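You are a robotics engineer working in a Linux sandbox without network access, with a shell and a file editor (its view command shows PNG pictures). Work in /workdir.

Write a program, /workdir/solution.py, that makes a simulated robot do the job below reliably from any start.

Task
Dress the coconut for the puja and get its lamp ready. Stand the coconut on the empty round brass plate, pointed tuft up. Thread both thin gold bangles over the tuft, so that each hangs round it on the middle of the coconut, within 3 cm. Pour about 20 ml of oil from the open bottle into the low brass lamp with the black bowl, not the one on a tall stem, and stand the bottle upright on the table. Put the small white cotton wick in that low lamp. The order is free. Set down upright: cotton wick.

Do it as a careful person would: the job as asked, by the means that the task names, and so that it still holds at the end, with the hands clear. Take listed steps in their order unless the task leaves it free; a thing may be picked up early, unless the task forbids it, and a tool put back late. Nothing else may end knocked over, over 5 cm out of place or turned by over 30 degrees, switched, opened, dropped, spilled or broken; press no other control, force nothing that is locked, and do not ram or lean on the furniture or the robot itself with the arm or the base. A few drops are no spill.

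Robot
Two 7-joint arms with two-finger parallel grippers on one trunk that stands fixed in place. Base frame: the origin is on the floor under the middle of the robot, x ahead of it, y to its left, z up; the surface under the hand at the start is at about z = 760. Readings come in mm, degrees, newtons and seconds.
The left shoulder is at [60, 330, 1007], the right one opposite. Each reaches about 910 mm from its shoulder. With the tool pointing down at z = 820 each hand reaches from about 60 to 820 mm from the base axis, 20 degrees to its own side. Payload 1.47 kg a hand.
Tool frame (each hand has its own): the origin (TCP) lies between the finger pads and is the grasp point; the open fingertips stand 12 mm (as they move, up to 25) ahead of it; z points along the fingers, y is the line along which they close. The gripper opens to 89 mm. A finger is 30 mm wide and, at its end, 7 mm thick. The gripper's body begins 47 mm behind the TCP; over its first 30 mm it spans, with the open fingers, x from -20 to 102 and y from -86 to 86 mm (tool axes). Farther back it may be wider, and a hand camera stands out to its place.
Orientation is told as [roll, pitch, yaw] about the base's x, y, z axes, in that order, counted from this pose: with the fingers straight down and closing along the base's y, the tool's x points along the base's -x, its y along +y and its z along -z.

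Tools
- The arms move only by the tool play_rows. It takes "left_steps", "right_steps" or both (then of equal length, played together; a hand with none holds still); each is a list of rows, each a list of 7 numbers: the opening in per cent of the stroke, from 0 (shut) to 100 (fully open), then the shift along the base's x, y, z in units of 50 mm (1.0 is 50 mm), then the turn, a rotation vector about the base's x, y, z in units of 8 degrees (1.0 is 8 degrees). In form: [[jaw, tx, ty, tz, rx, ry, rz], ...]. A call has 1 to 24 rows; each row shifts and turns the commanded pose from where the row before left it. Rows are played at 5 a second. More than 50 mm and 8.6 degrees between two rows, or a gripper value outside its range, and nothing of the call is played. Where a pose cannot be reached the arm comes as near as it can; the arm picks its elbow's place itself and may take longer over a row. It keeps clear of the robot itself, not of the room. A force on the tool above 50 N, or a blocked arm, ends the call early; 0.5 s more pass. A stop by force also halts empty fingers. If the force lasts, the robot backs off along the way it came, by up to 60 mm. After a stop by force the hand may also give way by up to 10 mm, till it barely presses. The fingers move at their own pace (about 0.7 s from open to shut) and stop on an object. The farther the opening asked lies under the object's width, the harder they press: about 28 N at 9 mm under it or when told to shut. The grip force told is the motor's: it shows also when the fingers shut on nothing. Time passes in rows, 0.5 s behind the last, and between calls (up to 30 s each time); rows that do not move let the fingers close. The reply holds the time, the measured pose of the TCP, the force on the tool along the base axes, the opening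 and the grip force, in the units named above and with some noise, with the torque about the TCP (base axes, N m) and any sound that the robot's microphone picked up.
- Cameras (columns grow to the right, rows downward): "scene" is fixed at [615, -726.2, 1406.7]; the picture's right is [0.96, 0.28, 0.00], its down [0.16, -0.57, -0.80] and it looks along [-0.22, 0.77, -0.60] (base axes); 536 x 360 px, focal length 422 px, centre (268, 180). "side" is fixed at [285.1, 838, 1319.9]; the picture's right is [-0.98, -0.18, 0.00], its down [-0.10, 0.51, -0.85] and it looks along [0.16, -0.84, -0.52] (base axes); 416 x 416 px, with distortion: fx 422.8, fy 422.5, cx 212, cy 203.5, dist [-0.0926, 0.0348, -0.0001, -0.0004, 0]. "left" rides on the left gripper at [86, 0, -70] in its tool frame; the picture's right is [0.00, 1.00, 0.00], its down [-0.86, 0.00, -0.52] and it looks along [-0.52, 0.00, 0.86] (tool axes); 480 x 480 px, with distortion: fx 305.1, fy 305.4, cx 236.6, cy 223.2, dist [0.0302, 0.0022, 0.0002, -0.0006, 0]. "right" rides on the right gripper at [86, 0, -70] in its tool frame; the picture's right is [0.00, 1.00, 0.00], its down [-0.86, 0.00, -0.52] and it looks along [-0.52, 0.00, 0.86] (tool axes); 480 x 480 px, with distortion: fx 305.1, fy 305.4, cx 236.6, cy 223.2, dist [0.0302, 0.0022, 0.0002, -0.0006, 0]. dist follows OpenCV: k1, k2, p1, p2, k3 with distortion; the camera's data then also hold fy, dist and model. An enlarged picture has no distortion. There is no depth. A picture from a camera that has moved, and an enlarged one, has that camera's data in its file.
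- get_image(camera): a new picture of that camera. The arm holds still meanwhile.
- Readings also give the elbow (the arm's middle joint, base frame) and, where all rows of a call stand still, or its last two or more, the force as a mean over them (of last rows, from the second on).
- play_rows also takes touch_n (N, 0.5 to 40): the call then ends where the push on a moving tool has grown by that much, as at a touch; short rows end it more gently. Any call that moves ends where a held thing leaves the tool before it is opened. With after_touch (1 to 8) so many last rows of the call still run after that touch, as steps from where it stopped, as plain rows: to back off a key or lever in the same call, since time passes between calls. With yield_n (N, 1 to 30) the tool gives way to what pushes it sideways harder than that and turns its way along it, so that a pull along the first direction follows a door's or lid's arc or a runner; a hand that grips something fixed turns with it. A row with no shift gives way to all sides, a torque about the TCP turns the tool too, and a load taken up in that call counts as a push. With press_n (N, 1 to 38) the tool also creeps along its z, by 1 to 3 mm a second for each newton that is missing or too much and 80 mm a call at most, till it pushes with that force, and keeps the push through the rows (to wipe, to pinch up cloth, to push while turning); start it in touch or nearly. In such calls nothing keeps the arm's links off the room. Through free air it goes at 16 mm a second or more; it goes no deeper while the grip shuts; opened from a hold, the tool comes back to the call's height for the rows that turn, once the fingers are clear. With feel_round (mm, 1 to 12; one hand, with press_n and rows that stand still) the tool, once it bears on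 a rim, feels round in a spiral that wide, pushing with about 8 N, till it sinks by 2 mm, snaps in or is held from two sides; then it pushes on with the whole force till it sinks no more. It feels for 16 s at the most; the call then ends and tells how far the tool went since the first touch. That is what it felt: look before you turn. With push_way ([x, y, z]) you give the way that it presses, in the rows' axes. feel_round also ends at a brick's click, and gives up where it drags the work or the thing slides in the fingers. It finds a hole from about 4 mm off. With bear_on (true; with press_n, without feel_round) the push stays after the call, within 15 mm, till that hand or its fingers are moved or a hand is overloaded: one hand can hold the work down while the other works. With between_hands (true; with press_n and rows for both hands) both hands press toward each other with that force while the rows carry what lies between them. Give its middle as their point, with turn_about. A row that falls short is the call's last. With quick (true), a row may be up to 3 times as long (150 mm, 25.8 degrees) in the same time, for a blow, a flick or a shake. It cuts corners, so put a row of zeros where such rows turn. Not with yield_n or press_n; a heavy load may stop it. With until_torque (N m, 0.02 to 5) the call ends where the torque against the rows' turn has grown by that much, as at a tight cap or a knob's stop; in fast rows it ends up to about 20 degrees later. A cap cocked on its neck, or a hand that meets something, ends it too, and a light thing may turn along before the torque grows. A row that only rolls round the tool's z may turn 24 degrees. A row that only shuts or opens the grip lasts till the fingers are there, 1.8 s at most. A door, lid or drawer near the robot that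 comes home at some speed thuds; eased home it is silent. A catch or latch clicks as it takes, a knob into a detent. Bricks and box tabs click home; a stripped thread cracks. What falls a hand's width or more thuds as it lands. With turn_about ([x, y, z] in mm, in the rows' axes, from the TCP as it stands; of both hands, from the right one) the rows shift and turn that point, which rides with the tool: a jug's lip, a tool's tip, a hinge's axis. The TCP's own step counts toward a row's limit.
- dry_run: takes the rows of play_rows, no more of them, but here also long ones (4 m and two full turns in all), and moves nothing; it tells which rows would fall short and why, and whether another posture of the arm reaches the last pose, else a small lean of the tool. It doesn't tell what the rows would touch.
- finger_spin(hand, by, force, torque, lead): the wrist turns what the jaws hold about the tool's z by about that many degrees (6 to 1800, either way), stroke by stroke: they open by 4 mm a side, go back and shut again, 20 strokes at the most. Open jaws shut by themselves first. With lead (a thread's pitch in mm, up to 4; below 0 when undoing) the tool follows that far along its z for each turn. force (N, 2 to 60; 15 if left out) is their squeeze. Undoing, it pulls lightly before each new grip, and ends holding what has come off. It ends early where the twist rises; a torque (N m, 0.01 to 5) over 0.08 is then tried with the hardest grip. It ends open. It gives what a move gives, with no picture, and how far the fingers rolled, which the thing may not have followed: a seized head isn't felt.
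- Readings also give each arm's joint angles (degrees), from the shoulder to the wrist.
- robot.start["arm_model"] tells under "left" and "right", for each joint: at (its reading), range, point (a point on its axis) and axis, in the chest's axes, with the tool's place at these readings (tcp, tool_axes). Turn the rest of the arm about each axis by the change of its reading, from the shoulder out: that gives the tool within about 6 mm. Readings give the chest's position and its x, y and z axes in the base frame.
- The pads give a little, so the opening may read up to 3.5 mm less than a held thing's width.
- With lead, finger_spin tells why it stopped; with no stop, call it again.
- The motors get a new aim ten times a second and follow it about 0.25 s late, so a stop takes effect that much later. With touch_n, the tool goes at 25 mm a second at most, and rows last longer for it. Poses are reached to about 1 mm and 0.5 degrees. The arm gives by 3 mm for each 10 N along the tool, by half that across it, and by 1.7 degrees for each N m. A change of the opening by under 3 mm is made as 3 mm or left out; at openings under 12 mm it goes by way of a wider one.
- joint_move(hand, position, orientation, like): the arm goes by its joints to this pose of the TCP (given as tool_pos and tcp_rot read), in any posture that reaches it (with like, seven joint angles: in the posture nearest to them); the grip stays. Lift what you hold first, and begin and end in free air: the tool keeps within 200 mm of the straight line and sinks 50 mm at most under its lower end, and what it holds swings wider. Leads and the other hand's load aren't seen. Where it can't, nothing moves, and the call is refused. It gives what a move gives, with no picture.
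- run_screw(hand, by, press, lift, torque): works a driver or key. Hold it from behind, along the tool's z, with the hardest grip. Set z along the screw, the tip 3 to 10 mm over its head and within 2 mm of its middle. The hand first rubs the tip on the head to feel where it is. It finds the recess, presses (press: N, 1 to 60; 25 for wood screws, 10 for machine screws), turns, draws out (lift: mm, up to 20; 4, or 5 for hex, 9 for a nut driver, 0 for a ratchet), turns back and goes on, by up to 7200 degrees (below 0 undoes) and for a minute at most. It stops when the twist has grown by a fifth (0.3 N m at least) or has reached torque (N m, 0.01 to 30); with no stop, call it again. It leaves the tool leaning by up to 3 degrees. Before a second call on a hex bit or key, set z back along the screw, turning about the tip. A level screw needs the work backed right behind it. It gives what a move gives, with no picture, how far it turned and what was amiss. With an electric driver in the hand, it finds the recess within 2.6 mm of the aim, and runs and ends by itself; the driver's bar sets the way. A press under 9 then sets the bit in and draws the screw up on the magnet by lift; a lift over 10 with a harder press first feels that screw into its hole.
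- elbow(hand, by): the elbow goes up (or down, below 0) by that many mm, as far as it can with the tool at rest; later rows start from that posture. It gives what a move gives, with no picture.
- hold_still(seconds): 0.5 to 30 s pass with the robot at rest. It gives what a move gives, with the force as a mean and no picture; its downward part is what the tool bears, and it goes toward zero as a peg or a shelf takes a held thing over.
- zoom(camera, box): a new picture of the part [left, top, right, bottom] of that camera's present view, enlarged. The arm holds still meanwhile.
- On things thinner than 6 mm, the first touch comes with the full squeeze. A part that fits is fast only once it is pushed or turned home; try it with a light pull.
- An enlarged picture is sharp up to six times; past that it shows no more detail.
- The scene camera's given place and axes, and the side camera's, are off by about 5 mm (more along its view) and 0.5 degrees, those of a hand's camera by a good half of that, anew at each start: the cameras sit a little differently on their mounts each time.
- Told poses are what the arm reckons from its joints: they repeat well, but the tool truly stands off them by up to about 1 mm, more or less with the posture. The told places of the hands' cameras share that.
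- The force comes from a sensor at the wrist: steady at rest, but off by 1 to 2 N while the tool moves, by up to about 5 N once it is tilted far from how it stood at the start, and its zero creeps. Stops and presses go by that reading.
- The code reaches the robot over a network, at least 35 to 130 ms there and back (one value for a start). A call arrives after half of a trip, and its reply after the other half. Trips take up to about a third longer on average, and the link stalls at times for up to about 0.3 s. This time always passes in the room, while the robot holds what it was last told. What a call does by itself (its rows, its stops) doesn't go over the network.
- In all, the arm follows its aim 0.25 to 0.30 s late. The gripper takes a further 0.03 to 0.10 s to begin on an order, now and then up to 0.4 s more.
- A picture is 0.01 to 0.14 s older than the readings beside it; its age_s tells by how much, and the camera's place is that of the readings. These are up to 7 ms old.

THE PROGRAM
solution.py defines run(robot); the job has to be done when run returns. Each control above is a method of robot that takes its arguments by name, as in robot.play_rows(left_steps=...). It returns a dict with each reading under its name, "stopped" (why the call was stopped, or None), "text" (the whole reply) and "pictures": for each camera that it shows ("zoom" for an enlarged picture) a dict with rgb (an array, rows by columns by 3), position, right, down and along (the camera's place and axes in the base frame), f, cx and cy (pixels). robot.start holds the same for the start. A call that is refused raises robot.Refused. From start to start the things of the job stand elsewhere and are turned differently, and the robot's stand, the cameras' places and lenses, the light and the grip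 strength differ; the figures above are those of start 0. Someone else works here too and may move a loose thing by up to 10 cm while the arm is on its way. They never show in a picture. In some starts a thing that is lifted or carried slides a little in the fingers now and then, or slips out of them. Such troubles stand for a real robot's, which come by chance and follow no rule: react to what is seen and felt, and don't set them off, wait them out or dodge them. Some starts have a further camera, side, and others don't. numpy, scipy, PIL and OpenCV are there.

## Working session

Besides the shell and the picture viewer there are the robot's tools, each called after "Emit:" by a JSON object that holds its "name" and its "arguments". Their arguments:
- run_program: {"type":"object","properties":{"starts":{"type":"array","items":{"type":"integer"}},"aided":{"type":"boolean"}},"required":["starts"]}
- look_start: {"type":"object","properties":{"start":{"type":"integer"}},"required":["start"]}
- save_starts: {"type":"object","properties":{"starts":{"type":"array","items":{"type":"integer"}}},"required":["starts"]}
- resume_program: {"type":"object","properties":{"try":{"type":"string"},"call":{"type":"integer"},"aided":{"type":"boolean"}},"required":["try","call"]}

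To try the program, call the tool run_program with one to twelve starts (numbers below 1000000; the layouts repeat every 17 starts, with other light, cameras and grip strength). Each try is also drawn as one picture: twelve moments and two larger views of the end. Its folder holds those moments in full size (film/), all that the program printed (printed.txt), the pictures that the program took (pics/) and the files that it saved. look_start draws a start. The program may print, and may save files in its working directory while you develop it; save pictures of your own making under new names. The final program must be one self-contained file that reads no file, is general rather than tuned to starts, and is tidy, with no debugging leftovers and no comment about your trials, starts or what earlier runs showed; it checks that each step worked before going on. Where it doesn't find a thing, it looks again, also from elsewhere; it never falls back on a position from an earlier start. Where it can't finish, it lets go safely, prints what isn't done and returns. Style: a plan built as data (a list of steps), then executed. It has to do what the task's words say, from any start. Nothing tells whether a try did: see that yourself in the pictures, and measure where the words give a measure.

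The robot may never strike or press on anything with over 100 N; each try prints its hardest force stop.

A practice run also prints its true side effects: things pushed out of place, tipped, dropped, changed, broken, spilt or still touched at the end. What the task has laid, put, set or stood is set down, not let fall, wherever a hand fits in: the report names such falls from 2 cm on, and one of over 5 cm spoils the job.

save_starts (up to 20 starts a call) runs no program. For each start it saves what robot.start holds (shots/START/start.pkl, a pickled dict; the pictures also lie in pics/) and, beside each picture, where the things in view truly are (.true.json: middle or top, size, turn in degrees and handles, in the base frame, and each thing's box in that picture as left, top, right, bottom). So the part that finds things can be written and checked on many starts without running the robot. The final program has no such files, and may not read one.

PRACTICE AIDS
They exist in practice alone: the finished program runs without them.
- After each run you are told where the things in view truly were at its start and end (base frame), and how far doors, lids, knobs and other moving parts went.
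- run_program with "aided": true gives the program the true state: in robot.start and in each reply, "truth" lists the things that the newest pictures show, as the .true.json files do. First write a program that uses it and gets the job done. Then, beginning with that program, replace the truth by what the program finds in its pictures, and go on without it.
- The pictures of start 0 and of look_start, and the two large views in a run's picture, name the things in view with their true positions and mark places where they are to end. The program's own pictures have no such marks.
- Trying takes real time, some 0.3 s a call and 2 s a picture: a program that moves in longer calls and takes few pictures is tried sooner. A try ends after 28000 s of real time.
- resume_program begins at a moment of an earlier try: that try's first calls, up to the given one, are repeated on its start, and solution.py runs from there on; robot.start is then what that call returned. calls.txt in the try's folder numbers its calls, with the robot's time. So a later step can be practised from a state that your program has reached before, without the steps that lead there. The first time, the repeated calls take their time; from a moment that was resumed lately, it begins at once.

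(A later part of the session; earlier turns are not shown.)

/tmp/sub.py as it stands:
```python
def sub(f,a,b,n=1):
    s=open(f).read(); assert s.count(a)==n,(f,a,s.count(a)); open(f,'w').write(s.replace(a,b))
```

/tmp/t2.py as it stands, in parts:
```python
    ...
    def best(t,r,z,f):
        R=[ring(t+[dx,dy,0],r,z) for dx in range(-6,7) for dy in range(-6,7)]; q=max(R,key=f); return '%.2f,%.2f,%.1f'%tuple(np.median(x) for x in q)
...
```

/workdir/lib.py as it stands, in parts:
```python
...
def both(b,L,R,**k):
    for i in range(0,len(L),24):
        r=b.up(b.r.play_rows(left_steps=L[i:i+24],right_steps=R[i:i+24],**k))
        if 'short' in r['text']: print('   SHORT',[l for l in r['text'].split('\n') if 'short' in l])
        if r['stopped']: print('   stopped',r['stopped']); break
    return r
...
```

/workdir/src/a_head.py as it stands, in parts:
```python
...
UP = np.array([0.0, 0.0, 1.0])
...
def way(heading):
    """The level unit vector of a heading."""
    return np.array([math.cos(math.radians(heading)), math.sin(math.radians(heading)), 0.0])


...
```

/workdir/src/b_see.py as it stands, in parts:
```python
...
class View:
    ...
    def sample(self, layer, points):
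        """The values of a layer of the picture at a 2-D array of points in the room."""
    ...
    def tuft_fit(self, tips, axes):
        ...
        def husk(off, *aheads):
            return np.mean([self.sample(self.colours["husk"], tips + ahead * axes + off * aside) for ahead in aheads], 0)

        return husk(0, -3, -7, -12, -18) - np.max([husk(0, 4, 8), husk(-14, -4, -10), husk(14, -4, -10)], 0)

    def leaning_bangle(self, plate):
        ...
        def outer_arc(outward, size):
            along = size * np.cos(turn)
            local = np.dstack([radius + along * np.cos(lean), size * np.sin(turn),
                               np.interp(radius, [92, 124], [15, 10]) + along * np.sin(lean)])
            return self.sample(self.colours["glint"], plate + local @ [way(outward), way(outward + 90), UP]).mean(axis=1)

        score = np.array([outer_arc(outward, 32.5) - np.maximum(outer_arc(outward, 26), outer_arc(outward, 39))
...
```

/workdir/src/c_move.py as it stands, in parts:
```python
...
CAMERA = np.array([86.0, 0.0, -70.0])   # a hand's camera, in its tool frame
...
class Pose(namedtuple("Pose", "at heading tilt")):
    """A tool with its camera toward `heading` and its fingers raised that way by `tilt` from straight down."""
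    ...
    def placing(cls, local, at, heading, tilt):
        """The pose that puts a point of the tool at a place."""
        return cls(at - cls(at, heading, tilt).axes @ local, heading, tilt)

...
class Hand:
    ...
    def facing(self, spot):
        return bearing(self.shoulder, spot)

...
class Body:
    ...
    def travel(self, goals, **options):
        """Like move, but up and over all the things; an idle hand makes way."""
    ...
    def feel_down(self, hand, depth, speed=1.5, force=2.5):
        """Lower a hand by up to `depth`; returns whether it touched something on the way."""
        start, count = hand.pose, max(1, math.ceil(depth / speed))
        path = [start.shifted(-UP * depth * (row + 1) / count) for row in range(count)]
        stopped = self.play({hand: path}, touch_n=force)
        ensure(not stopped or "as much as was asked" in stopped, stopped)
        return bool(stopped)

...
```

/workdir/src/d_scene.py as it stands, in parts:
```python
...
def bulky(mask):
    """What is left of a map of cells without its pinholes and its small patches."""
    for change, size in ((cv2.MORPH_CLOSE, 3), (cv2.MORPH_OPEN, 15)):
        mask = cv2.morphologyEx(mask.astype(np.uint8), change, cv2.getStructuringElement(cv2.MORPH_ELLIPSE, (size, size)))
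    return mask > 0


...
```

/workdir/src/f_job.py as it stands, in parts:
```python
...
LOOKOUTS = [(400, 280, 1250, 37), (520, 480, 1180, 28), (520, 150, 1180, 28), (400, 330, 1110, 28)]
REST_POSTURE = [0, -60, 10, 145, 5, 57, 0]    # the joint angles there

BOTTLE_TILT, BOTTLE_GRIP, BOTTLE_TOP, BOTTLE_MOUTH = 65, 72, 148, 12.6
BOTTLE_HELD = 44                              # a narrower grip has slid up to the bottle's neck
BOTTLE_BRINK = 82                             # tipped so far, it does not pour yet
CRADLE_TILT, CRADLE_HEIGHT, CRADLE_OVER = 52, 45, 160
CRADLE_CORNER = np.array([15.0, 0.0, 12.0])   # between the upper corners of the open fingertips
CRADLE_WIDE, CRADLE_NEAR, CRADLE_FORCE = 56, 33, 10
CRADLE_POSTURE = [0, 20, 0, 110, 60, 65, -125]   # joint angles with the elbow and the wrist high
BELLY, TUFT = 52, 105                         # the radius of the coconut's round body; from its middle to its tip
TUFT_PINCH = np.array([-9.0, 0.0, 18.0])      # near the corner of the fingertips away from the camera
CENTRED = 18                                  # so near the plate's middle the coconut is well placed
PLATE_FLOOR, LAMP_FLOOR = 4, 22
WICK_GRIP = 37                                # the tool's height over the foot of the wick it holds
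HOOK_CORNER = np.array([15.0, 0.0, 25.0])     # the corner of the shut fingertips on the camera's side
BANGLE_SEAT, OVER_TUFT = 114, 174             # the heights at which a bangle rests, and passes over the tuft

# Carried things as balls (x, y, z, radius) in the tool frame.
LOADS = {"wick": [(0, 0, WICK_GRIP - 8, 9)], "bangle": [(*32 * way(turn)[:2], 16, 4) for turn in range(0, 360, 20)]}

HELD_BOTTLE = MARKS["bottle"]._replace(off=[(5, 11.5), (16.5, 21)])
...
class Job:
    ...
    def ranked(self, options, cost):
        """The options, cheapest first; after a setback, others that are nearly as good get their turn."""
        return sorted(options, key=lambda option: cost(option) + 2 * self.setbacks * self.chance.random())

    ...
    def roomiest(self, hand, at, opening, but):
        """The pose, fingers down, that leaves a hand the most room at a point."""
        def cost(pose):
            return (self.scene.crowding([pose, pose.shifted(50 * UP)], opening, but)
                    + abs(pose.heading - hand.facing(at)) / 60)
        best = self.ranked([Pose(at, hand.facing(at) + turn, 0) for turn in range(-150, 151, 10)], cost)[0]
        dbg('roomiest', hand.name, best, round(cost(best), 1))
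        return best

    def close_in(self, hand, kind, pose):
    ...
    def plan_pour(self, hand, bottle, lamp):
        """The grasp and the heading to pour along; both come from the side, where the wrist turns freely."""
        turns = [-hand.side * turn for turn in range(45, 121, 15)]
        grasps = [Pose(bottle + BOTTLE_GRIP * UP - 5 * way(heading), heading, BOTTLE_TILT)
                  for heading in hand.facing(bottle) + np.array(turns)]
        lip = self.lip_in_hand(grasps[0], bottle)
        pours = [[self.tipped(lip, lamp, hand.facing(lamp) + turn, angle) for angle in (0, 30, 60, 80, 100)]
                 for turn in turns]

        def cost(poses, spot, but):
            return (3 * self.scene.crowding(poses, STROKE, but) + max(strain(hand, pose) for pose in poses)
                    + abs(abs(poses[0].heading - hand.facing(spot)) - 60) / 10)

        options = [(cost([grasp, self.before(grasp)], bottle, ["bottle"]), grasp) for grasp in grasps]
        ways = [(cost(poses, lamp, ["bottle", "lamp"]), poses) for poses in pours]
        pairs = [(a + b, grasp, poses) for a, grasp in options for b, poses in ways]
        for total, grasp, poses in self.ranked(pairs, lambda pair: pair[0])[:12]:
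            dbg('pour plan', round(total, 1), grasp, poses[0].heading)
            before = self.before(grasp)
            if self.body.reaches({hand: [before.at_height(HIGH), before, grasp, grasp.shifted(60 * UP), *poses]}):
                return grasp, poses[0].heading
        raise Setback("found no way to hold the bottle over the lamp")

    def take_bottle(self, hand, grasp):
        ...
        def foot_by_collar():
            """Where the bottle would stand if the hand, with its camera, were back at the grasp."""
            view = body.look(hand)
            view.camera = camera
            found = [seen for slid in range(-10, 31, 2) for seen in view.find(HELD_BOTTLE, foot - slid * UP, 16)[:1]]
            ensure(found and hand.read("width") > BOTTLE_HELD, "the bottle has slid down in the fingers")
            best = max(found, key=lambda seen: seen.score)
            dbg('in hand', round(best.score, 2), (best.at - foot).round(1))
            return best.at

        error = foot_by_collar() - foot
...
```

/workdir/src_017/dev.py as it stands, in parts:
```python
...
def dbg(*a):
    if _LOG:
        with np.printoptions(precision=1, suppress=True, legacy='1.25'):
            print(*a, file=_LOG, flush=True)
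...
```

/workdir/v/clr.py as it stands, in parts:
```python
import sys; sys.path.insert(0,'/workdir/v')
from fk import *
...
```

```bash
cd /workdir; sed -n 800,1181p solution.py
```

```text
                    body.move({hand: over}, speed=25, spin=6)
            with suppress(Setback):
                body.feel_down(hand, hand.pose.at[2] - grasp.at[2] + 6, speed=2.5)
        body.grip(hand, STROKE)
        body.move({hand: self.before(hand.pose)}, speed=15)

    # ------------------------------------------------ the coconut

    @staticmethod
    def half_cradle(foot, heading, radius):
        """An open hand at a coconut that stands at `foot`, its fingertips at a radius from the coconut's axis."""
        return Pose.placing(CRADLE_CORNER, foot + CRADLE_HEIGHT * UP - radius * way(heading), heading, CRADLE_TILT)

    def cradle(self, foot, axis, radius):
        return {hand: self.half_cradle(foot, axis - 90 - 90 * hand.side, radius) for hand in self.body.hands}

    def plan_cradle(self, start, end):
        """The line along which the hands hold the coconut between them; None if they do not both reach it."""
        def stands(axis):
            return [self.cradle(start + CRADLE_OVER * UP, axis, CRADLE_WIDE), self.cradle(start, axis, CRADLE_WIDE),
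                    self.cradle(start, axis, 24), self.cradle(end, axis, 24), self.cradle(end, axis, CRADLE_WIDE),
                    self.cradle(end + CRADLE_OVER * UP, axis, CRADLE_WIDE)]

        def paths(axis):
            return {hand: [stand[hand] for stand in stands(axis)] for hand in self.body.hands}

        def cost(axis):
            return abs(axis - 90) / 10 + sum(2 * self.scene.crowding(path, STROKE, ["coconut", "plate"])
                                             + max(strain(hand, pose) for pose in path) / 3
                                             for hand, path in paths(axis).items())

        return next((axis for axis in self.ranked(range(50, 131, 5), cost)[:6] if self.body.reaches(paths(axis))), None)

    def sink_beside_coconut(self, stands):
        """Bring the hands from over the coconut down beside its tuft, seeing at each stage that it is still there."""
        body = self.body
        body.travel({hand: pose.shifted(CRADLE_OVER * UP) for hand, pose in stands.items()})
        for height in (CRADLE_OVER - 15, CRADLE_OVER - 30, CRADLE_OVER - 45):
            known = self.scene["coconut"]
            ensure(any(body.look(hand).find(MARKS["coconut"]._replace(least=0.25), known, 22, 1.0, NEAR_SIZES)
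                       for hand in stands), "the coconut is not where it was")
            body.move({hand: pose.shifted(height * UP) for hand, pose in stands.items()}, speed=15)

    def nudge_coconut(self, coconut, plate):
        """Slide the coconut toward the plate with the one hand that reaches it, low down so that it does not tip."""
        body, hand, far = self.body, self.body.nearest(coconut), 70
        aim = near_heading(bearing(coconut, plate), hand.facing(coconut))
        foot = coconut - 8 * UP

        def cost(heading):
            path = [self.half_cradle(foot, heading, radius) for radius in np.linspace(CRADLE_WIDE, 24 - far, 6)]
            load = [*path[0].axes.T @ (foot + 45 * UP - 32 * way(heading) - path[0].at), 45]
            return (2 * self.scene.crowding(path, STROKE, ["coconut"], load) + strain(hand, path[0]) / 3
                    + abs(heading - aim) / 5)

        heading = self.ranked(aim + np.arange(-40, 41, 10), cost)[0]
        self.sink_beside_coconut({hand: self.half_cradle(coconut, heading, CRADLE_WIDE)})
        foot = self.confirm(body.look(hand), "coconut", 24) - 8 * UP
        body.move({hand: self.half_cradle(foot, heading, CRADLE_WIDE)}, speed=10, touch_n=5)
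        try:
            body.move({hand: self.half_cradle(foot, heading, 24 - far)}, speed=4, touch_n=15)
        finally:
            self.let_go_of_coconut([hand])

    def let_go_of_coconut(self, hands):
        """Back away; sliding down a little frees the fingers, between which the coconut may be wedged."""
        for back, rise, speed in ((6, 0, 3), (4, -6, 2), (28, 6, 6)):
            self.body.move({hand: hand.pose.shifted(rise * UP - back * way(hand.pose.heading)) for hand in hands},
                           speed=speed)
        self.body.move({hand: hand.pose.at_height(HIGH) for hand in hands}, speed=25)

    def upright_coconut(self, hand):
        """Where the coconut stands: seen from above, its fibres must run out from its axis like spokes."""
        view = self.from_above(hand, self.scene["coconut"])
        coconut = self.confirm(view, "coconut", 35)
        radius = np.arange(17, 27, 0.5)
        spokes = np.array([way(turn) for turn in range(360)])
        height = np.interp(radius, [12, 30], [140, 114])
        husk = view.sample(view.green, coconut + radius[:, None, None] * spokes + height[:, None, None] * UP)
        across, along = (np.median(np.abs(np.diff(husk, axis=axis))) for axis in (1, 0))
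        if across < 1.3 * along:
            self.roll_coconut_up(hand, coconut + BELLY * UP, view)
            raise Setback("the coconut had tipped over, and was rolled back up")
        return coconut

    def find_tuft(self, hand, middle, from_above):
        """The heading toward which the coconut leans, by how much, and how far its tuft ends from its middle."""
        views = [from_above]
        for turn in (-110, 110):
            camera = middle + 140 * way(hand.facing(middle) + turn) + 340 * UP
            self.body.travel({hand: Pose.placing(CAMERA, camera, hand.facing(middle), 28)})
            views.append(self.body.look_closely(hand, middle + 20 * UP, 135))
        lengths, headings, leans = range(94, 113, 2), range(0, 360, 2), range(10, 123, 2)
        axes = np.array([[slant(heading, lean) for lean in leans] for heading in headings])
        score = np.array([sum(view.tuft_fit(middle + length * axes, axes) for view in views) for length in lengths])
        best = np.unravel_index(score.argmax(), score.shape)
        ensure(score.max() > 0.6, "the coconut is not upright, and its tuft is not to be seen")
        return headings[best[1]], leans[best[2]], lengths[best[0]]

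    def roll_coconut_up(self, hand, middle, from_above):
        """Pinch the end of the tuft and lead it along the arc on which the coconut rolls back onto its foot."""
        body = self.body
        heading, lean, length = self.find_tuft(hand, middle, from_above)
        turn = np.clip(near_heading(heading - hand.facing(middle), 0), -150, 150)

        def pinching(share, steepest):
            angle = lean + share * (4 - lean)
            pinch = (middle - BELLY * math.radians(lean - angle) * way(heading)
                     + (length + share * (TUFT - length) - 18) * slant(heading, angle))
            tilt = np.clip(90 - angle, -12, steepest)   # a pinch square to the tuft holds best
            return Pose.placing(TUFT_PINCH, above(pinch, max(pinch[2], TABLE + 13)), hand.facing(middle) + turn, tilt)

        for steepest in (65, 45, 25, 0) if lean > 70 else (0,):
            arc = [pinching(share, steepest) for share in (0, *eased(12 + lean // 3))]
            if body.reaches({hand: [arc[0].at_height(HIGH), *arc[::4], arc[-1].at_height(HIGH)]}):
                break
        body.grip(hand, 60)
        body.travel({hand: arc[0].shifted(40 * UP)})
        body.move({hand: arc[0]}, speed=8, touch_n=4)
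        try:
            body.grip(hand, 12)   # a tuft that is squeezed out of this pinch is pushed along by it instead
            body.follow({hand: arc})
        finally:
            body.grip(hand, 60)

    def coconut_and_plate(self):
        self.survey("coconut", "plate")
        hand = self.body.nearest(self.scene["coconut"])
        plate = self.inspect(hand, "plate")
        return self.upright_coconut(hand), plate

    def stand_coconut(self):
        body = self.body
        coconut, plate = self.coconut_and_plate()
        if apart(coconut, plate) < CENTRED:
            return
        self.withdraw()
        for hand in body.hands:
            body.unfold(hand, Pose(np.array([480.0, 200 * hand.side, 1080]), -90 * hand.side, CRADLE_TILT),
                        CRADLE_POSTURE)
        axis = self.plan_cradle(coconut, plate + PLATE_FLOOR * UP)
        if axis is None:
            self.nudge_coconut(coconut, plate)
            raise Setback("only one hand reached the coconut, and has slid it nearer")
        self.sink_beside_coconut(self.cradle(coconut, axis, CRADLE_WIDE))
        coconut = np.mean([self.confirm(body.look(hand), "coconut", slack)   # each hand sees it a little too far off
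                           for hand, slack in zip(body.hands, (24, 36))], axis=0)
        foot = coconut + (PLATE_FLOOR * UP if apart(coconut, plate) < 60 else 0)
        body.move(self.cradle(foot, axis, CRADLE_WIDE), speed=10, touch_n=5)
        try:
            self.carry_coconut(foot, axis)
        finally:
            self.let_go_of_coconut(body.hands)
        ensure(apart(*self.coconut_and_plate()) < CENTRED, "the coconut is not on the middle of the plate")

    def carry_coconut(self, foot, axis):
        """Take the coconut between the open hands, carry it low to the plate and let the plate take its weight."""
        body, radius = self.body, CRADLE_NEAR
        empty = body.forces(0.5)

        def bearing_on_hands():
            """The squeeze between the hands and the weight that they carry."""
            pushes = {hand: hand.read("wrist_force") - empty[hand] for hand in body.hands}
            return (sum(hand.side * push @ way(axis) for hand, push in pushes.items()) / 2,
                    -sum(push[2] for push in pushes.values()))

        body.move(self.cradle(foot, axis, radius), speed=6)
        while bearing_on_hands()[0] < CRADLE_FORCE:
            radius -= 1.5
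            ensure(radius > 12, "the hands did not close on the coconut")
            body.move(self.cradle(foot, axis, radius), speed=2)
        lift, resting = 36, foot
        try:
            body.move(self.cradle(foot + lift * UP, axis, radius), speed=7)
            ensure(bearing_on_hands()[1] > 3, "the coconut did not lift")
            for _ in range(3):
                plate = self.scene["plate"]
                body.move(self.cradle(plate + lift * UP, axis, radius), speed=18)
                ensure(bearing_on_hands()[1] > 3, "the coconut slipped from the hands")
                if self.plate_under_hands():
                    resting = self.scene["plate"] + PLATE_FLOOR * UP
                    break
            ensure(resting is not foot, "lost sight of the plate")
        finally:
            height = 16
            body.move(self.cradle(above(resting, foot[2] + lift), axis, radius), speed=18)
            body.move(self.cradle(resting + height * UP, axis, radius), speed=6)
            while bearing_on_hands()[1] > 0.8 and height > -12:
                height -= 2
                body.move(self.cradle(resting + height * UP, axis, radius), speed=2)

    def plate_under_hands(self):
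        """Whether the plate, mostly hidden by the coconut, is still in its place; if not, notes where it is."""
        known = self.scene["plate"]
        found = [seen for hand in self.body.hands
                 for seen in self.body.look(hand).find(MARKS["plate"]._replace(least=0.1), known, 115, 1.0)[:1]]
        if not found:
            return False
        seen = max(found, key=lambda seen: seen.score)
        if apart(seen.at, known) < 12:
            return True
        self.scene.note("plate", seen.at)
        return False

    # ------------------------------------------------ the bangles

    def take_bangle(self, hand):
        """Grip the bangle across its width, with the fingertips on the table."""
        body = self.body
        pose = self.roomiest(hand, above(self.scene["bangle"], TABLE + fingertips(STROKE)), STROKE, ["bangle"])
        bangle = self.close_in(hand, "bangle", pose)
        body.move({hand: pose._replace(at=above(bangle, pose.at[2] + 16))}, speed=15)
        ensure(body.feel_down(hand, 24) and hand.pose.at[2] < pose.at[2] + 7, "the fingers did not reach the table")
        # The fingertips advance as they close; the hand gives way so that they just brush the table.
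        for rise, opening in ((4, 78), (1.5, 0)):
            body.play({hand: [hand.pose.shifted(rise * UP)]})
            body.grip(hand, opening)

    def hang_bangle(self, hand, coconut):
        """Bring the held bangle over the tuft and lower it to a touch; if that fails, lay it back."""
        body, pick = self.body, hand.pose

        def held():
            return 62 < hand.read("width") < 72

        ensure(held(), "the fingers did not close on the bangle")
        ring = fingertips(hand.read("width"))
        over = min((Pose.placing(ring * UP, coconut + (OVER_TUFT + 0.6 * tilt) * UP, hand.facing(coconut), tilt)
                    for tilt in (0, 8, 16)), key=lambda pose: strain(hand, pose) + 2 * pose.tilt)
        beside = above(self.scene.bare_spot([hand], coconut, pick.at), pick.at[2])
        try:
            if apart(beside, pick.at) > 30:   # raised over bare table, a bangle that slips is easy to take up again
                self.carry_low(hand, Pose(beside, over.heading, 0), "bangle")
            body.move({hand: hand.pose.at_height(over.at[2])}, speed=35)
            body.move({hand: over})
            self.confirm(body.look(hand), "coconut", 22, MARKS["coconut"]._replace(least=0.2))
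            ensure(held(), "the bangle slipped from the fingers")
            body.move({hand: hand.pose.shifted((BANGLE_SEAT + 20 - OVER_TUFT) * UP)}, speed=20)
            ensure(body.feel_down(hand, 36 + 0.6 * over.tilt, force=2), "the bangle did not meet the coconut")
        except Setback:
            if held():
                body.travel({hand: pick.shifted(25 * UP)})
                body.feel_down(hand, 28)
            if apart(hand.pose.at, over.at) > 10:   # one that slips right over the tuft may well hang there
                raise

    def clear_plate(self):
        """Draw a bangle that has fallen on the plate's rim outward, toward the table."""
        body = self.body
        view = self.from_above(body.nearest(self.scene["plate"]), self.scene["plate"])
        plate = self.confirm(view, "plate", 40)
        stray = view.leaning_bangle(plate)
        if not stray:
            return
        outward, radius = stray
        if radius < BALANCE:   # partly under the coconut: hook it with the shut fingertips, just over the rim
            corner = plate + (radius + 22) * way(outward) + 19.5 * UP
            opening, start = 0, Pose.placing(HOOK_CORNER, corner, outward, -20)
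        else:                  # grip it across its width, just outside the rim
            opening, start = STROKE, Pose(plate + max(radius, 103) * way(outward) + 24 * UP, outward, 0)
        hand = min(body.hands, key=lambda hand: strain(hand, start.at_height(HIGH))
                   + (near_heading(outward - hand.facing(plate), 0) / 25) ** 2)
        start = start._replace(heading=near_heading(outward, hand.facing(plate)))
        end = min((start.shifted(start.axes @ (38, aside, 0)) for aside in (0, -15, 15, -30, 30)),
                  key=lambda end: round(self.scene.crowding([end], opening, ["plate", "bangle", "coconut"]) / 8))
        body.grip(hand, opening)
        body.travel({hand: start.shifted(25 * UP)})
        body.move({hand: start}, speed=6, touch_n=3)
        body.grip(hand, 0)
        body.play({hand: [start.toward(end, share) for share in eased(14)]}, touch_n=4)
        body.grip(hand, opening)

    def thread_bangle(self, count):
        """Hang one more bangle round the tuft, which makes `count` of them."""
        self.survey("coconut", "plate")
        if all(apart(bangle, self.scene["plate"]) < 122 for bangle in self.scene.things["bangle"]):
            self.clear_plate()
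            self.survey("coconut", "bangle")
        hand = self.body.nearest(self.scene["bangle"])
        coconut = self.upright_coconut(hand)
        try:
            self.take_bangle(hand)
            self.hang_bangle(hand, coconut)
        finally:
            self.body.grip(hand, STROKE)
        view = self.from_above(hand, coconut)
        hung = view.find(HUNG_BANGLE, coconut, 10, sizes=NEAR_SIZES)
        ensure(hung and not view.leaning_bangle(self.scene["plate"]), "the bangle is not round the tuft")
        self.survey("coconut")
        ensure(len(self.scene.things["bangle"]) <= BANGLES - count, "the bangle has fallen back on the table")

    # ------------------------------------------------ the wick

    def wick_in_lamp(self, hand):
        """Whether the wick is in the lamp; seen from above, it must show no stem beside its bulb."""
        self.body.travel({hand: Pose.placing(CAMERA, self.scene["lamp"] + 320 * UP, hand.facing(self.scene["lamp"]), 22)})
        floor = self.scene["lamp"] + LAMP_FLOOR * UP
        view = self.body.look_closely(hand, floor, 55)
        found = view.find(OILED_WICK, floor, 22)
        if found:
            grid = level_grid(found[0].at + 8 * UP, 20, 0.5)
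            radius = np.linalg.norm(grid - grid[40, 40], axis=-1)
            cotton = binary_erosion(view.sample(view.colours["grey"], grid) > 0.5, iterations=3)
            stem = cotton[(radius > 11) & (radius < 18)].sum() * 0.25
            ensure(stem < 5, "the wick lies in the lamp")
        return bool(found)

    def carry_wick(self, hand, foot, onto=None):
        """Take the wick by its stem and stand it at `foot`, which is on the thing `onto` or on the table."""
        body = self.body
        body.grip(hand, 32)
        pick = self.roomiest(hand, self.scene["wick"] + WICK_GRIP * UP, 32, ["wick"])
        pick = pick._replace(at=self.close_in(hand, "wick", pick) + WICK_GRIP * UP)
        body.move({hand: pick}, speed=8, touch_n=4)
        width = body.grip(hand, 0)
        goal = self.roomiest(hand, foot + WICK_GRIP * UP, 20, ["wick", onto])
        try:
            ensure(1.0 < width < 7, "the fingers did not close on the wick")
            self.carry_low(hand, goal, "wick")
            if onto:
                place = self.confirm(body.look(hand), onto, 16, MARKS[onto]._replace(least=0.2))
                goal = goal._replace(at=above(place, goal.at[2]))
            ensure(hand.read("width") > 1.0, "the wick slipped from the fingers")
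        except Setback:
            goal = pick
            if hand.read("width") > 1.0:
                self.carry_low(hand, goal, "wick")
            raise
        finally:
            if hand.read("width") > 1.0:
                body.move({hand: goal.shifted(12 * UP)}, speed=12)
                touched = body.feel_down(hand, 16, speed=1, force=1.5)
            body.grip(hand, 20)
            body.move({hand: hand.pose.shifted(30 * UP)}, speed=8)

    def place_wick(self):
        self.survey("lamp")
        if not self.scene.things["wick"]:
            if self.wick_in_lamp(self.body.nearest(self.scene["lamp"])):
                return
            self.survey("wick", "lamp")
        hand = self.body.nearest(self.scene["lamp"])
        if apart(hand.shoulder, self.scene["wick"]) > 650:
            spot = self.scene.bare_spot(self.body.hands, self.scene["wick"], self.scene["lamp"])
            self.carry_wick(self.body.other(hand), spot)
            self.survey("wick", "lamp")
        lamp = self.inspect(hand, "lamp")
        self.carry_wick(hand, lamp + LAMP_FLOOR * UP, "lamp")
        ensure(self.wick_in_lamp(hand), "the wick is not in the lamp")


# ---------------------------------------------------------------- the plan

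Step = namedtuple("Step", "name action arguments tries")
PLAN = [
    Step("pour the oil and stand the bottle back", Job.pour_oil, {"ml": 20.0}, 5),
    Step("stand the coconut on the plate", Job.stand_coconut, {}, 8),
    Step("thread the first bangle", Job.thread_bangle, {"count": 1}, 6),
    Step("thread the second bangle", Job.thread_bangle, {"count": 2}, 6),
    Step("stand the wick in the lamp", Job.place_wick, {}, 8),
    Step("see that the coconut is still on the plate", Job.stand_coconut, {}, 3),
    Step("see that the bottle still stands", Job.see_bottle, {}, 1),
    Step("take the hands clear", Job.withdraw, {}, 3),
]


def execute(robot, job, step):
    """Tries a step until it goes through; returns whether it did."""
    for job.setbacks in range(step.tries):
        try:
            step.action(job, **step.arguments)
            return True
        except (Setback, robot.Refused) as trouble:
            print(f"{step.name}: {trouble}")
            job.untangle()
    return False


def run(robot):
    job = Job(robot)
    undone = [step.name for step in PLAN if not execute(robot, job, step)]
    print("Not done: " + "; ".join(undone) if undone else "All steps are done.")
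```

```bash
cd /workdir; grep -n "dbg" src/[a-z]_*.py | cut -c1-200; echo; awk 'length>120{print FILENAME": "FNR": "length}' src/[a-z]_*.py; cat v/sub.py; cat src/dev.py
```

```text
src/b_see.py:126:        dbg('stray', round(float(score.max()), 2), outward, radius[row, 0])
src/c_move.py:153:            dbg('unfolded', hand.name, hand.pose, hand.read('joint angles'), self.readings['t'], self.readings['stopped'])
src/c_move.py:176:        dbg('dry', {k: v for k, v in reply.items() if 'short' in k})
src/d_scene.py:68:            dbg(kind, [(round(s.score, 2), s.at[:2].round().tolist()) for s in sightings])
src/d_scene.py:85:        dbg('edge', edge)
src/e_gauge.py:33:        dbg('rim', found[:1])
src/e_gauge.py:43:        dbg('rise', round(float(rise.max()), 3), round(self.ml[rise.argmax() + 3], 1))
src/f_job.py:78:        dbg('confirm', kind, known.round(1), found[:1])
src/f_job.py:97:        dbg('roomiest', hand.name, best, round(cost(best), 1))
src/f_job.py:113:        dbg('carry at', z)
src/f_job.py:172:            dbg('pour plan', round(total, 1), grasp, poses[0].heading)
src/f_job.py:196:            dbg('in hand', round(best.score, 2), (best.at - foot).round(1))
src/f_job.py:226:                dbg('poured', poured, brink)
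src/f_job.py:237:                    dbg('pour', clock, round(angle, 2), round(poured, 1), round(flow, 2))
src/f_job.py:284:        dbg('cradle', [(axis, round(cost(axis), 1)) for axis in range(50, 131, 10)])
src/f_job.py:310:        dbg('nudge', aim, heading, cost(heading))
src/f_job.py:335:        dbg('spokes', across / along)
src/f_job.py:352:        dbg('tuft', round(float(score.max()), 2), lengths[best[0]], headings[best[1]], leans[best[2]])
src/f_job.py:373:        dbg('steepest', steepest, turn)
src/f_job.py:379:            dbg('pinch', hand.read('width'), hand.read('grasp_force'))
src/f_job.py:381:            dbg('rolled', hand.read('width'), hand.read('grasp_force'), hand.read('wrist_force'))
src/f_job.py:423:            dbg('cradle', radius, [(hand.read('tool_pos'), p.round(1)) for hand, p in pushes.items()])
src/f_job.py:457:        dbg('plate under', known, found)
src/f_job.py:475:        dbg('table', hand.pose.at)
src/f_job.py:502:            dbg('seat', hand.pose.at)
src/f_job.py:529:        dbg('hook', hand.name, stray, start, self.scene.crowding([start, end], opening, ["plate", "bangle"]))
src/f_job.py:552:        dbg('hung', hung)
src/f_job.py:570:            dbg('wick', found[0], 'stem', stem)
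src/f_job.py:582:        dbg('wick width', width)
src/f_job.py:600:                dbg('wick down', touched, hand.pose.at, goal.at)
src/g_run.py:24:            dbg('SETBACK', step.name, trouble)
src/g_run.py:30:    robot = dbg_start(robot)  # dbg

src/b_see.py: 108: 121
src/b_see.py: 121: 121
src/c_move.py: 153: 122
src/d_scene.py: 31: 122
src/f_job.py: 561: 122
def sub(f,a,b,n=1):
    s=open(f).read(); assert s.count(a)==n,(f,a,s.count(a)); open(f,'w').write(s.replace(a,b))
_LOG = None
def dbg(*a):
    if _LOG:
        with np.printoptions(precision=1, suppress=True, legacy='1.25'):
            print(*a, file=_LOG, flush=True)
class _Proxy:
    def __init__(s, r): s.r = r; s.start = r.start; s.Refused = r.Refused; s.n = 0
    def __getattr__(s, name):
        def f(**k):
            s.n += 1
            r = getattr(s.r, name)(**k)
            if name == 'play_rows':
                o = [f"#{s.n} t{r['t']}", len(k.get('left_steps') or k.get('right_steps'))]
                for h in ('left', 'right'):
                    if h + '_steps' in k:
                        o += [h[0], r[h+'_tool_pos'], 'F', r[h+'_wrist_force'], 'w', r[h+'_width'], 'J', [round(j) for j in r[h+'_joint angles']]]
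                if r['stopped']: o.append('STOP ' + r['stopped'][:110])
                o += [l[:200] for l in r['text'].split('\n') if 'short' in l or 'sound' in l or 'heard' in l]
                dbg('   ', *o)
            elif name in ('get_image', 'zoom'): dbg('    ', f"#{s.n}", name, k['camera'])
            return r
        return f
def dbg_start(robot):
    global _LOG
    _LOG = open('log.txt', 'w')
    return _Proxy(robot)
```

```bash
cd /workdir; cat > /tmp/e.py <<'EOF'
import sys; sys.path.insert(0,'/workdir/v')
from sub import sub
J='/workdir/src/f_job.py'; B='/workdir/src/b_see.py'; D='/workdir/src/d_scene.py'
sub(J,"touched = body.feel_down(hand, 16, speed=1, force=1.5)","body.feel_down(hand, 16, speed=1, force=1.5)")
sub(J,"dbg('wick down', touched, hand.pose.at, goal.at)","dbg('wick down', hand.pose.at, goal.at)")
sub(J,"for total, grasp, poses in self.ranked","for _, grasp, poses in self.ranked")
sub(J,"dbg('pour plan', round(total, 1), grasp, poses[0].heading)","dbg('pour plan', round(_, 1), grasp, poses[0].heading)")
sub(J,"""        best = self.ranked([Pose(at, hand.facing(at) + turn, 0) for turn in range(-150, 151, 10)], cost)[0]
        dbg('roomiest', hand.name, best, round(cost(best), 1))
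        return best
""","""
        return self.ranked([Pose(at, hand.facing(at) + turn, 0) for turn in range(-150, 151, 10)], cost)[0]
""")
sub(J,"""            best = max(found, key=lambda seen: seen.score)
            dbg('in hand', round(best.score, 2), (best.at - foot).round(1))
            return best.at
""","""            dbg('in hand', [(round(b.score, 2), (b.at - foot).round(1)) for b in [max(found, key=lambda s: s.score)]])
            return max(found, key=lambda seen: seen.score).at
""")
sub(J,"""        self.body.travel({hand: Pose.placing(CAMERA, self.scene["lamp"] + 320 * UP, hand.facing(self.scene["lamp"]), 22)})
        floor = self.scene["lamp"] + LAMP_FLOOR * UP
""","""        lamp = self.scene["lamp"]
        self.body.travel({hand: Pose.placing(CAMERA, lamp + 320 * UP, hand.facing(lamp), 22)})
        floor = lamp + LAMP_FLOOR * UP
""")
sub(B,"""            return np.mean([self.sample(self.colours["husk"], tips + ahead * axes + off * aside) for ahead in aheads], 0)
""","""            return np.mean([self.sample(self.colours["husk"], tips + ahead * axes + off * aside)
                            for ahead in aheads], axis=0)
""")
sub(B,"""            return self.sample(self.colours["glint"], plate + local @ [way(outward), way(outward + 90), UP]).mean(axis=1)
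""","""            arc = plate + local @ [way(outward), way(outward + 90), UP]
            return self.sample(self.colours["glint"], arc).mean(axis=1)
""")
sub(D,"""        mask = cv2.morphologyEx(mask.astype(np.uint8), change, cv2.getStructuringElement(cv2.MORPH_ELLIPSE, (size, size)))
""","""        disc = cv2.getStructuringElement(cv2.MORPH_ELLIPSE, (size, size))
        mask = cv2.morphologyEx(mask.astype(np.uint8), change, disc)
""")
sub(J,"""BOTTLE_HELD = 44                              # a narrower grip has slid up to the bottle's neck
BOTTLE_BRINK = 82                             # tipped so far, it does not pour yet
CRADLE_TILT, CRADLE_HEIGHT, CRADLE_OVER = 52, 45, 160
CRADLE_CORNER = np.array([15.0, 0.0, 12.0])   # between the upper corners of the open fingertips
CRADLE_WIDE, CRADLE_NEAR, CRADLE_FORCE = 56, 33, 10
CRADLE_POSTURE = [0, 20, 0, 110, 60, 65, -125]   # joint angles with the elbow and the wrist high
BELLY, TUFT = 52, 105                         # the radius of the coconut's round body; from its middle to its tip
TUFT_PINCH = np.array([-9.0, 0.0, 18.0])      # near the corner of the fingertips away from the camera
CENTRED = 18                                  # so near the plate's middle the coconut is well placed
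PLATE_FLOOR, LAMP_FLOOR = 4, 22
WICK_GRIP = 37                                # the tool's height over the foot of the wick it holds
HOOK_CORNER = np.array([15.0, 0.0, 25.0])     # the corner of the shut fingertips on the camera's side
BANGLE_SEAT, OVER_TUFT = 114, 174             # the heights at which a bangle rests, and passes over the tuft
""","""BOTTLE_HELD = 44                                 # a narrower grip has slid up to the bottle's neck
BOTTLE_BRINK = 82                                # tipped so far, it does not pour yet

# The coconut is too thick for one hand: it is cradled between the open fingers of both.
CRADLE_TILT, CRADLE_HEIGHT, CRADLE_OVER = 52, 45, 160
CRADLE_WIDE, CRADLE_NEAR, CRADLE_FORCE = 56, 33, 10
CRADLE_CORNER = np.array([15.0, 0.0, 12.0])      # between the upper corners of the open fingertips
CRADLE_POSTURE = [0, 20, 0, 110, 60, 65, -125]   # joint angles with the elbow and the wrist high
BELLY, TUFT = 52, 105                            # the radius of the coconut's body; from its middle to its tip
TUFT_PINCH = np.array([-9.0, 0.0, 18.0])         # near the corner of the fingertips away from the camera
CENTRED = 18                                     # so near the plate's middle the coconut is well placed

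PLATE_FLOOR, LAMP_FLOOR = 4, 22
BANGLE_SEAT, OVER_TUFT = 114, 174                # the heights at which a bangle rests, and passes over the tuft
HOOK_CORNER = np.array([15.0, 0.0, 25.0])        # the corner of the shut fingertips on the camera's side
WICK_GRIP = 37                                   # the tool's height over the foot of the wick it holds
""")
sub(J,"REST_POSTURE = [0, -60, 10, 145, 5, 57, 0]    # the joint angles there","REST_POSTURE = [0, -60, 10, 145, 5, 57, 0]       # the joint angles there")
EOF
python3 /tmp/e.py && python3 build.py
```

```text
1246 lines
```

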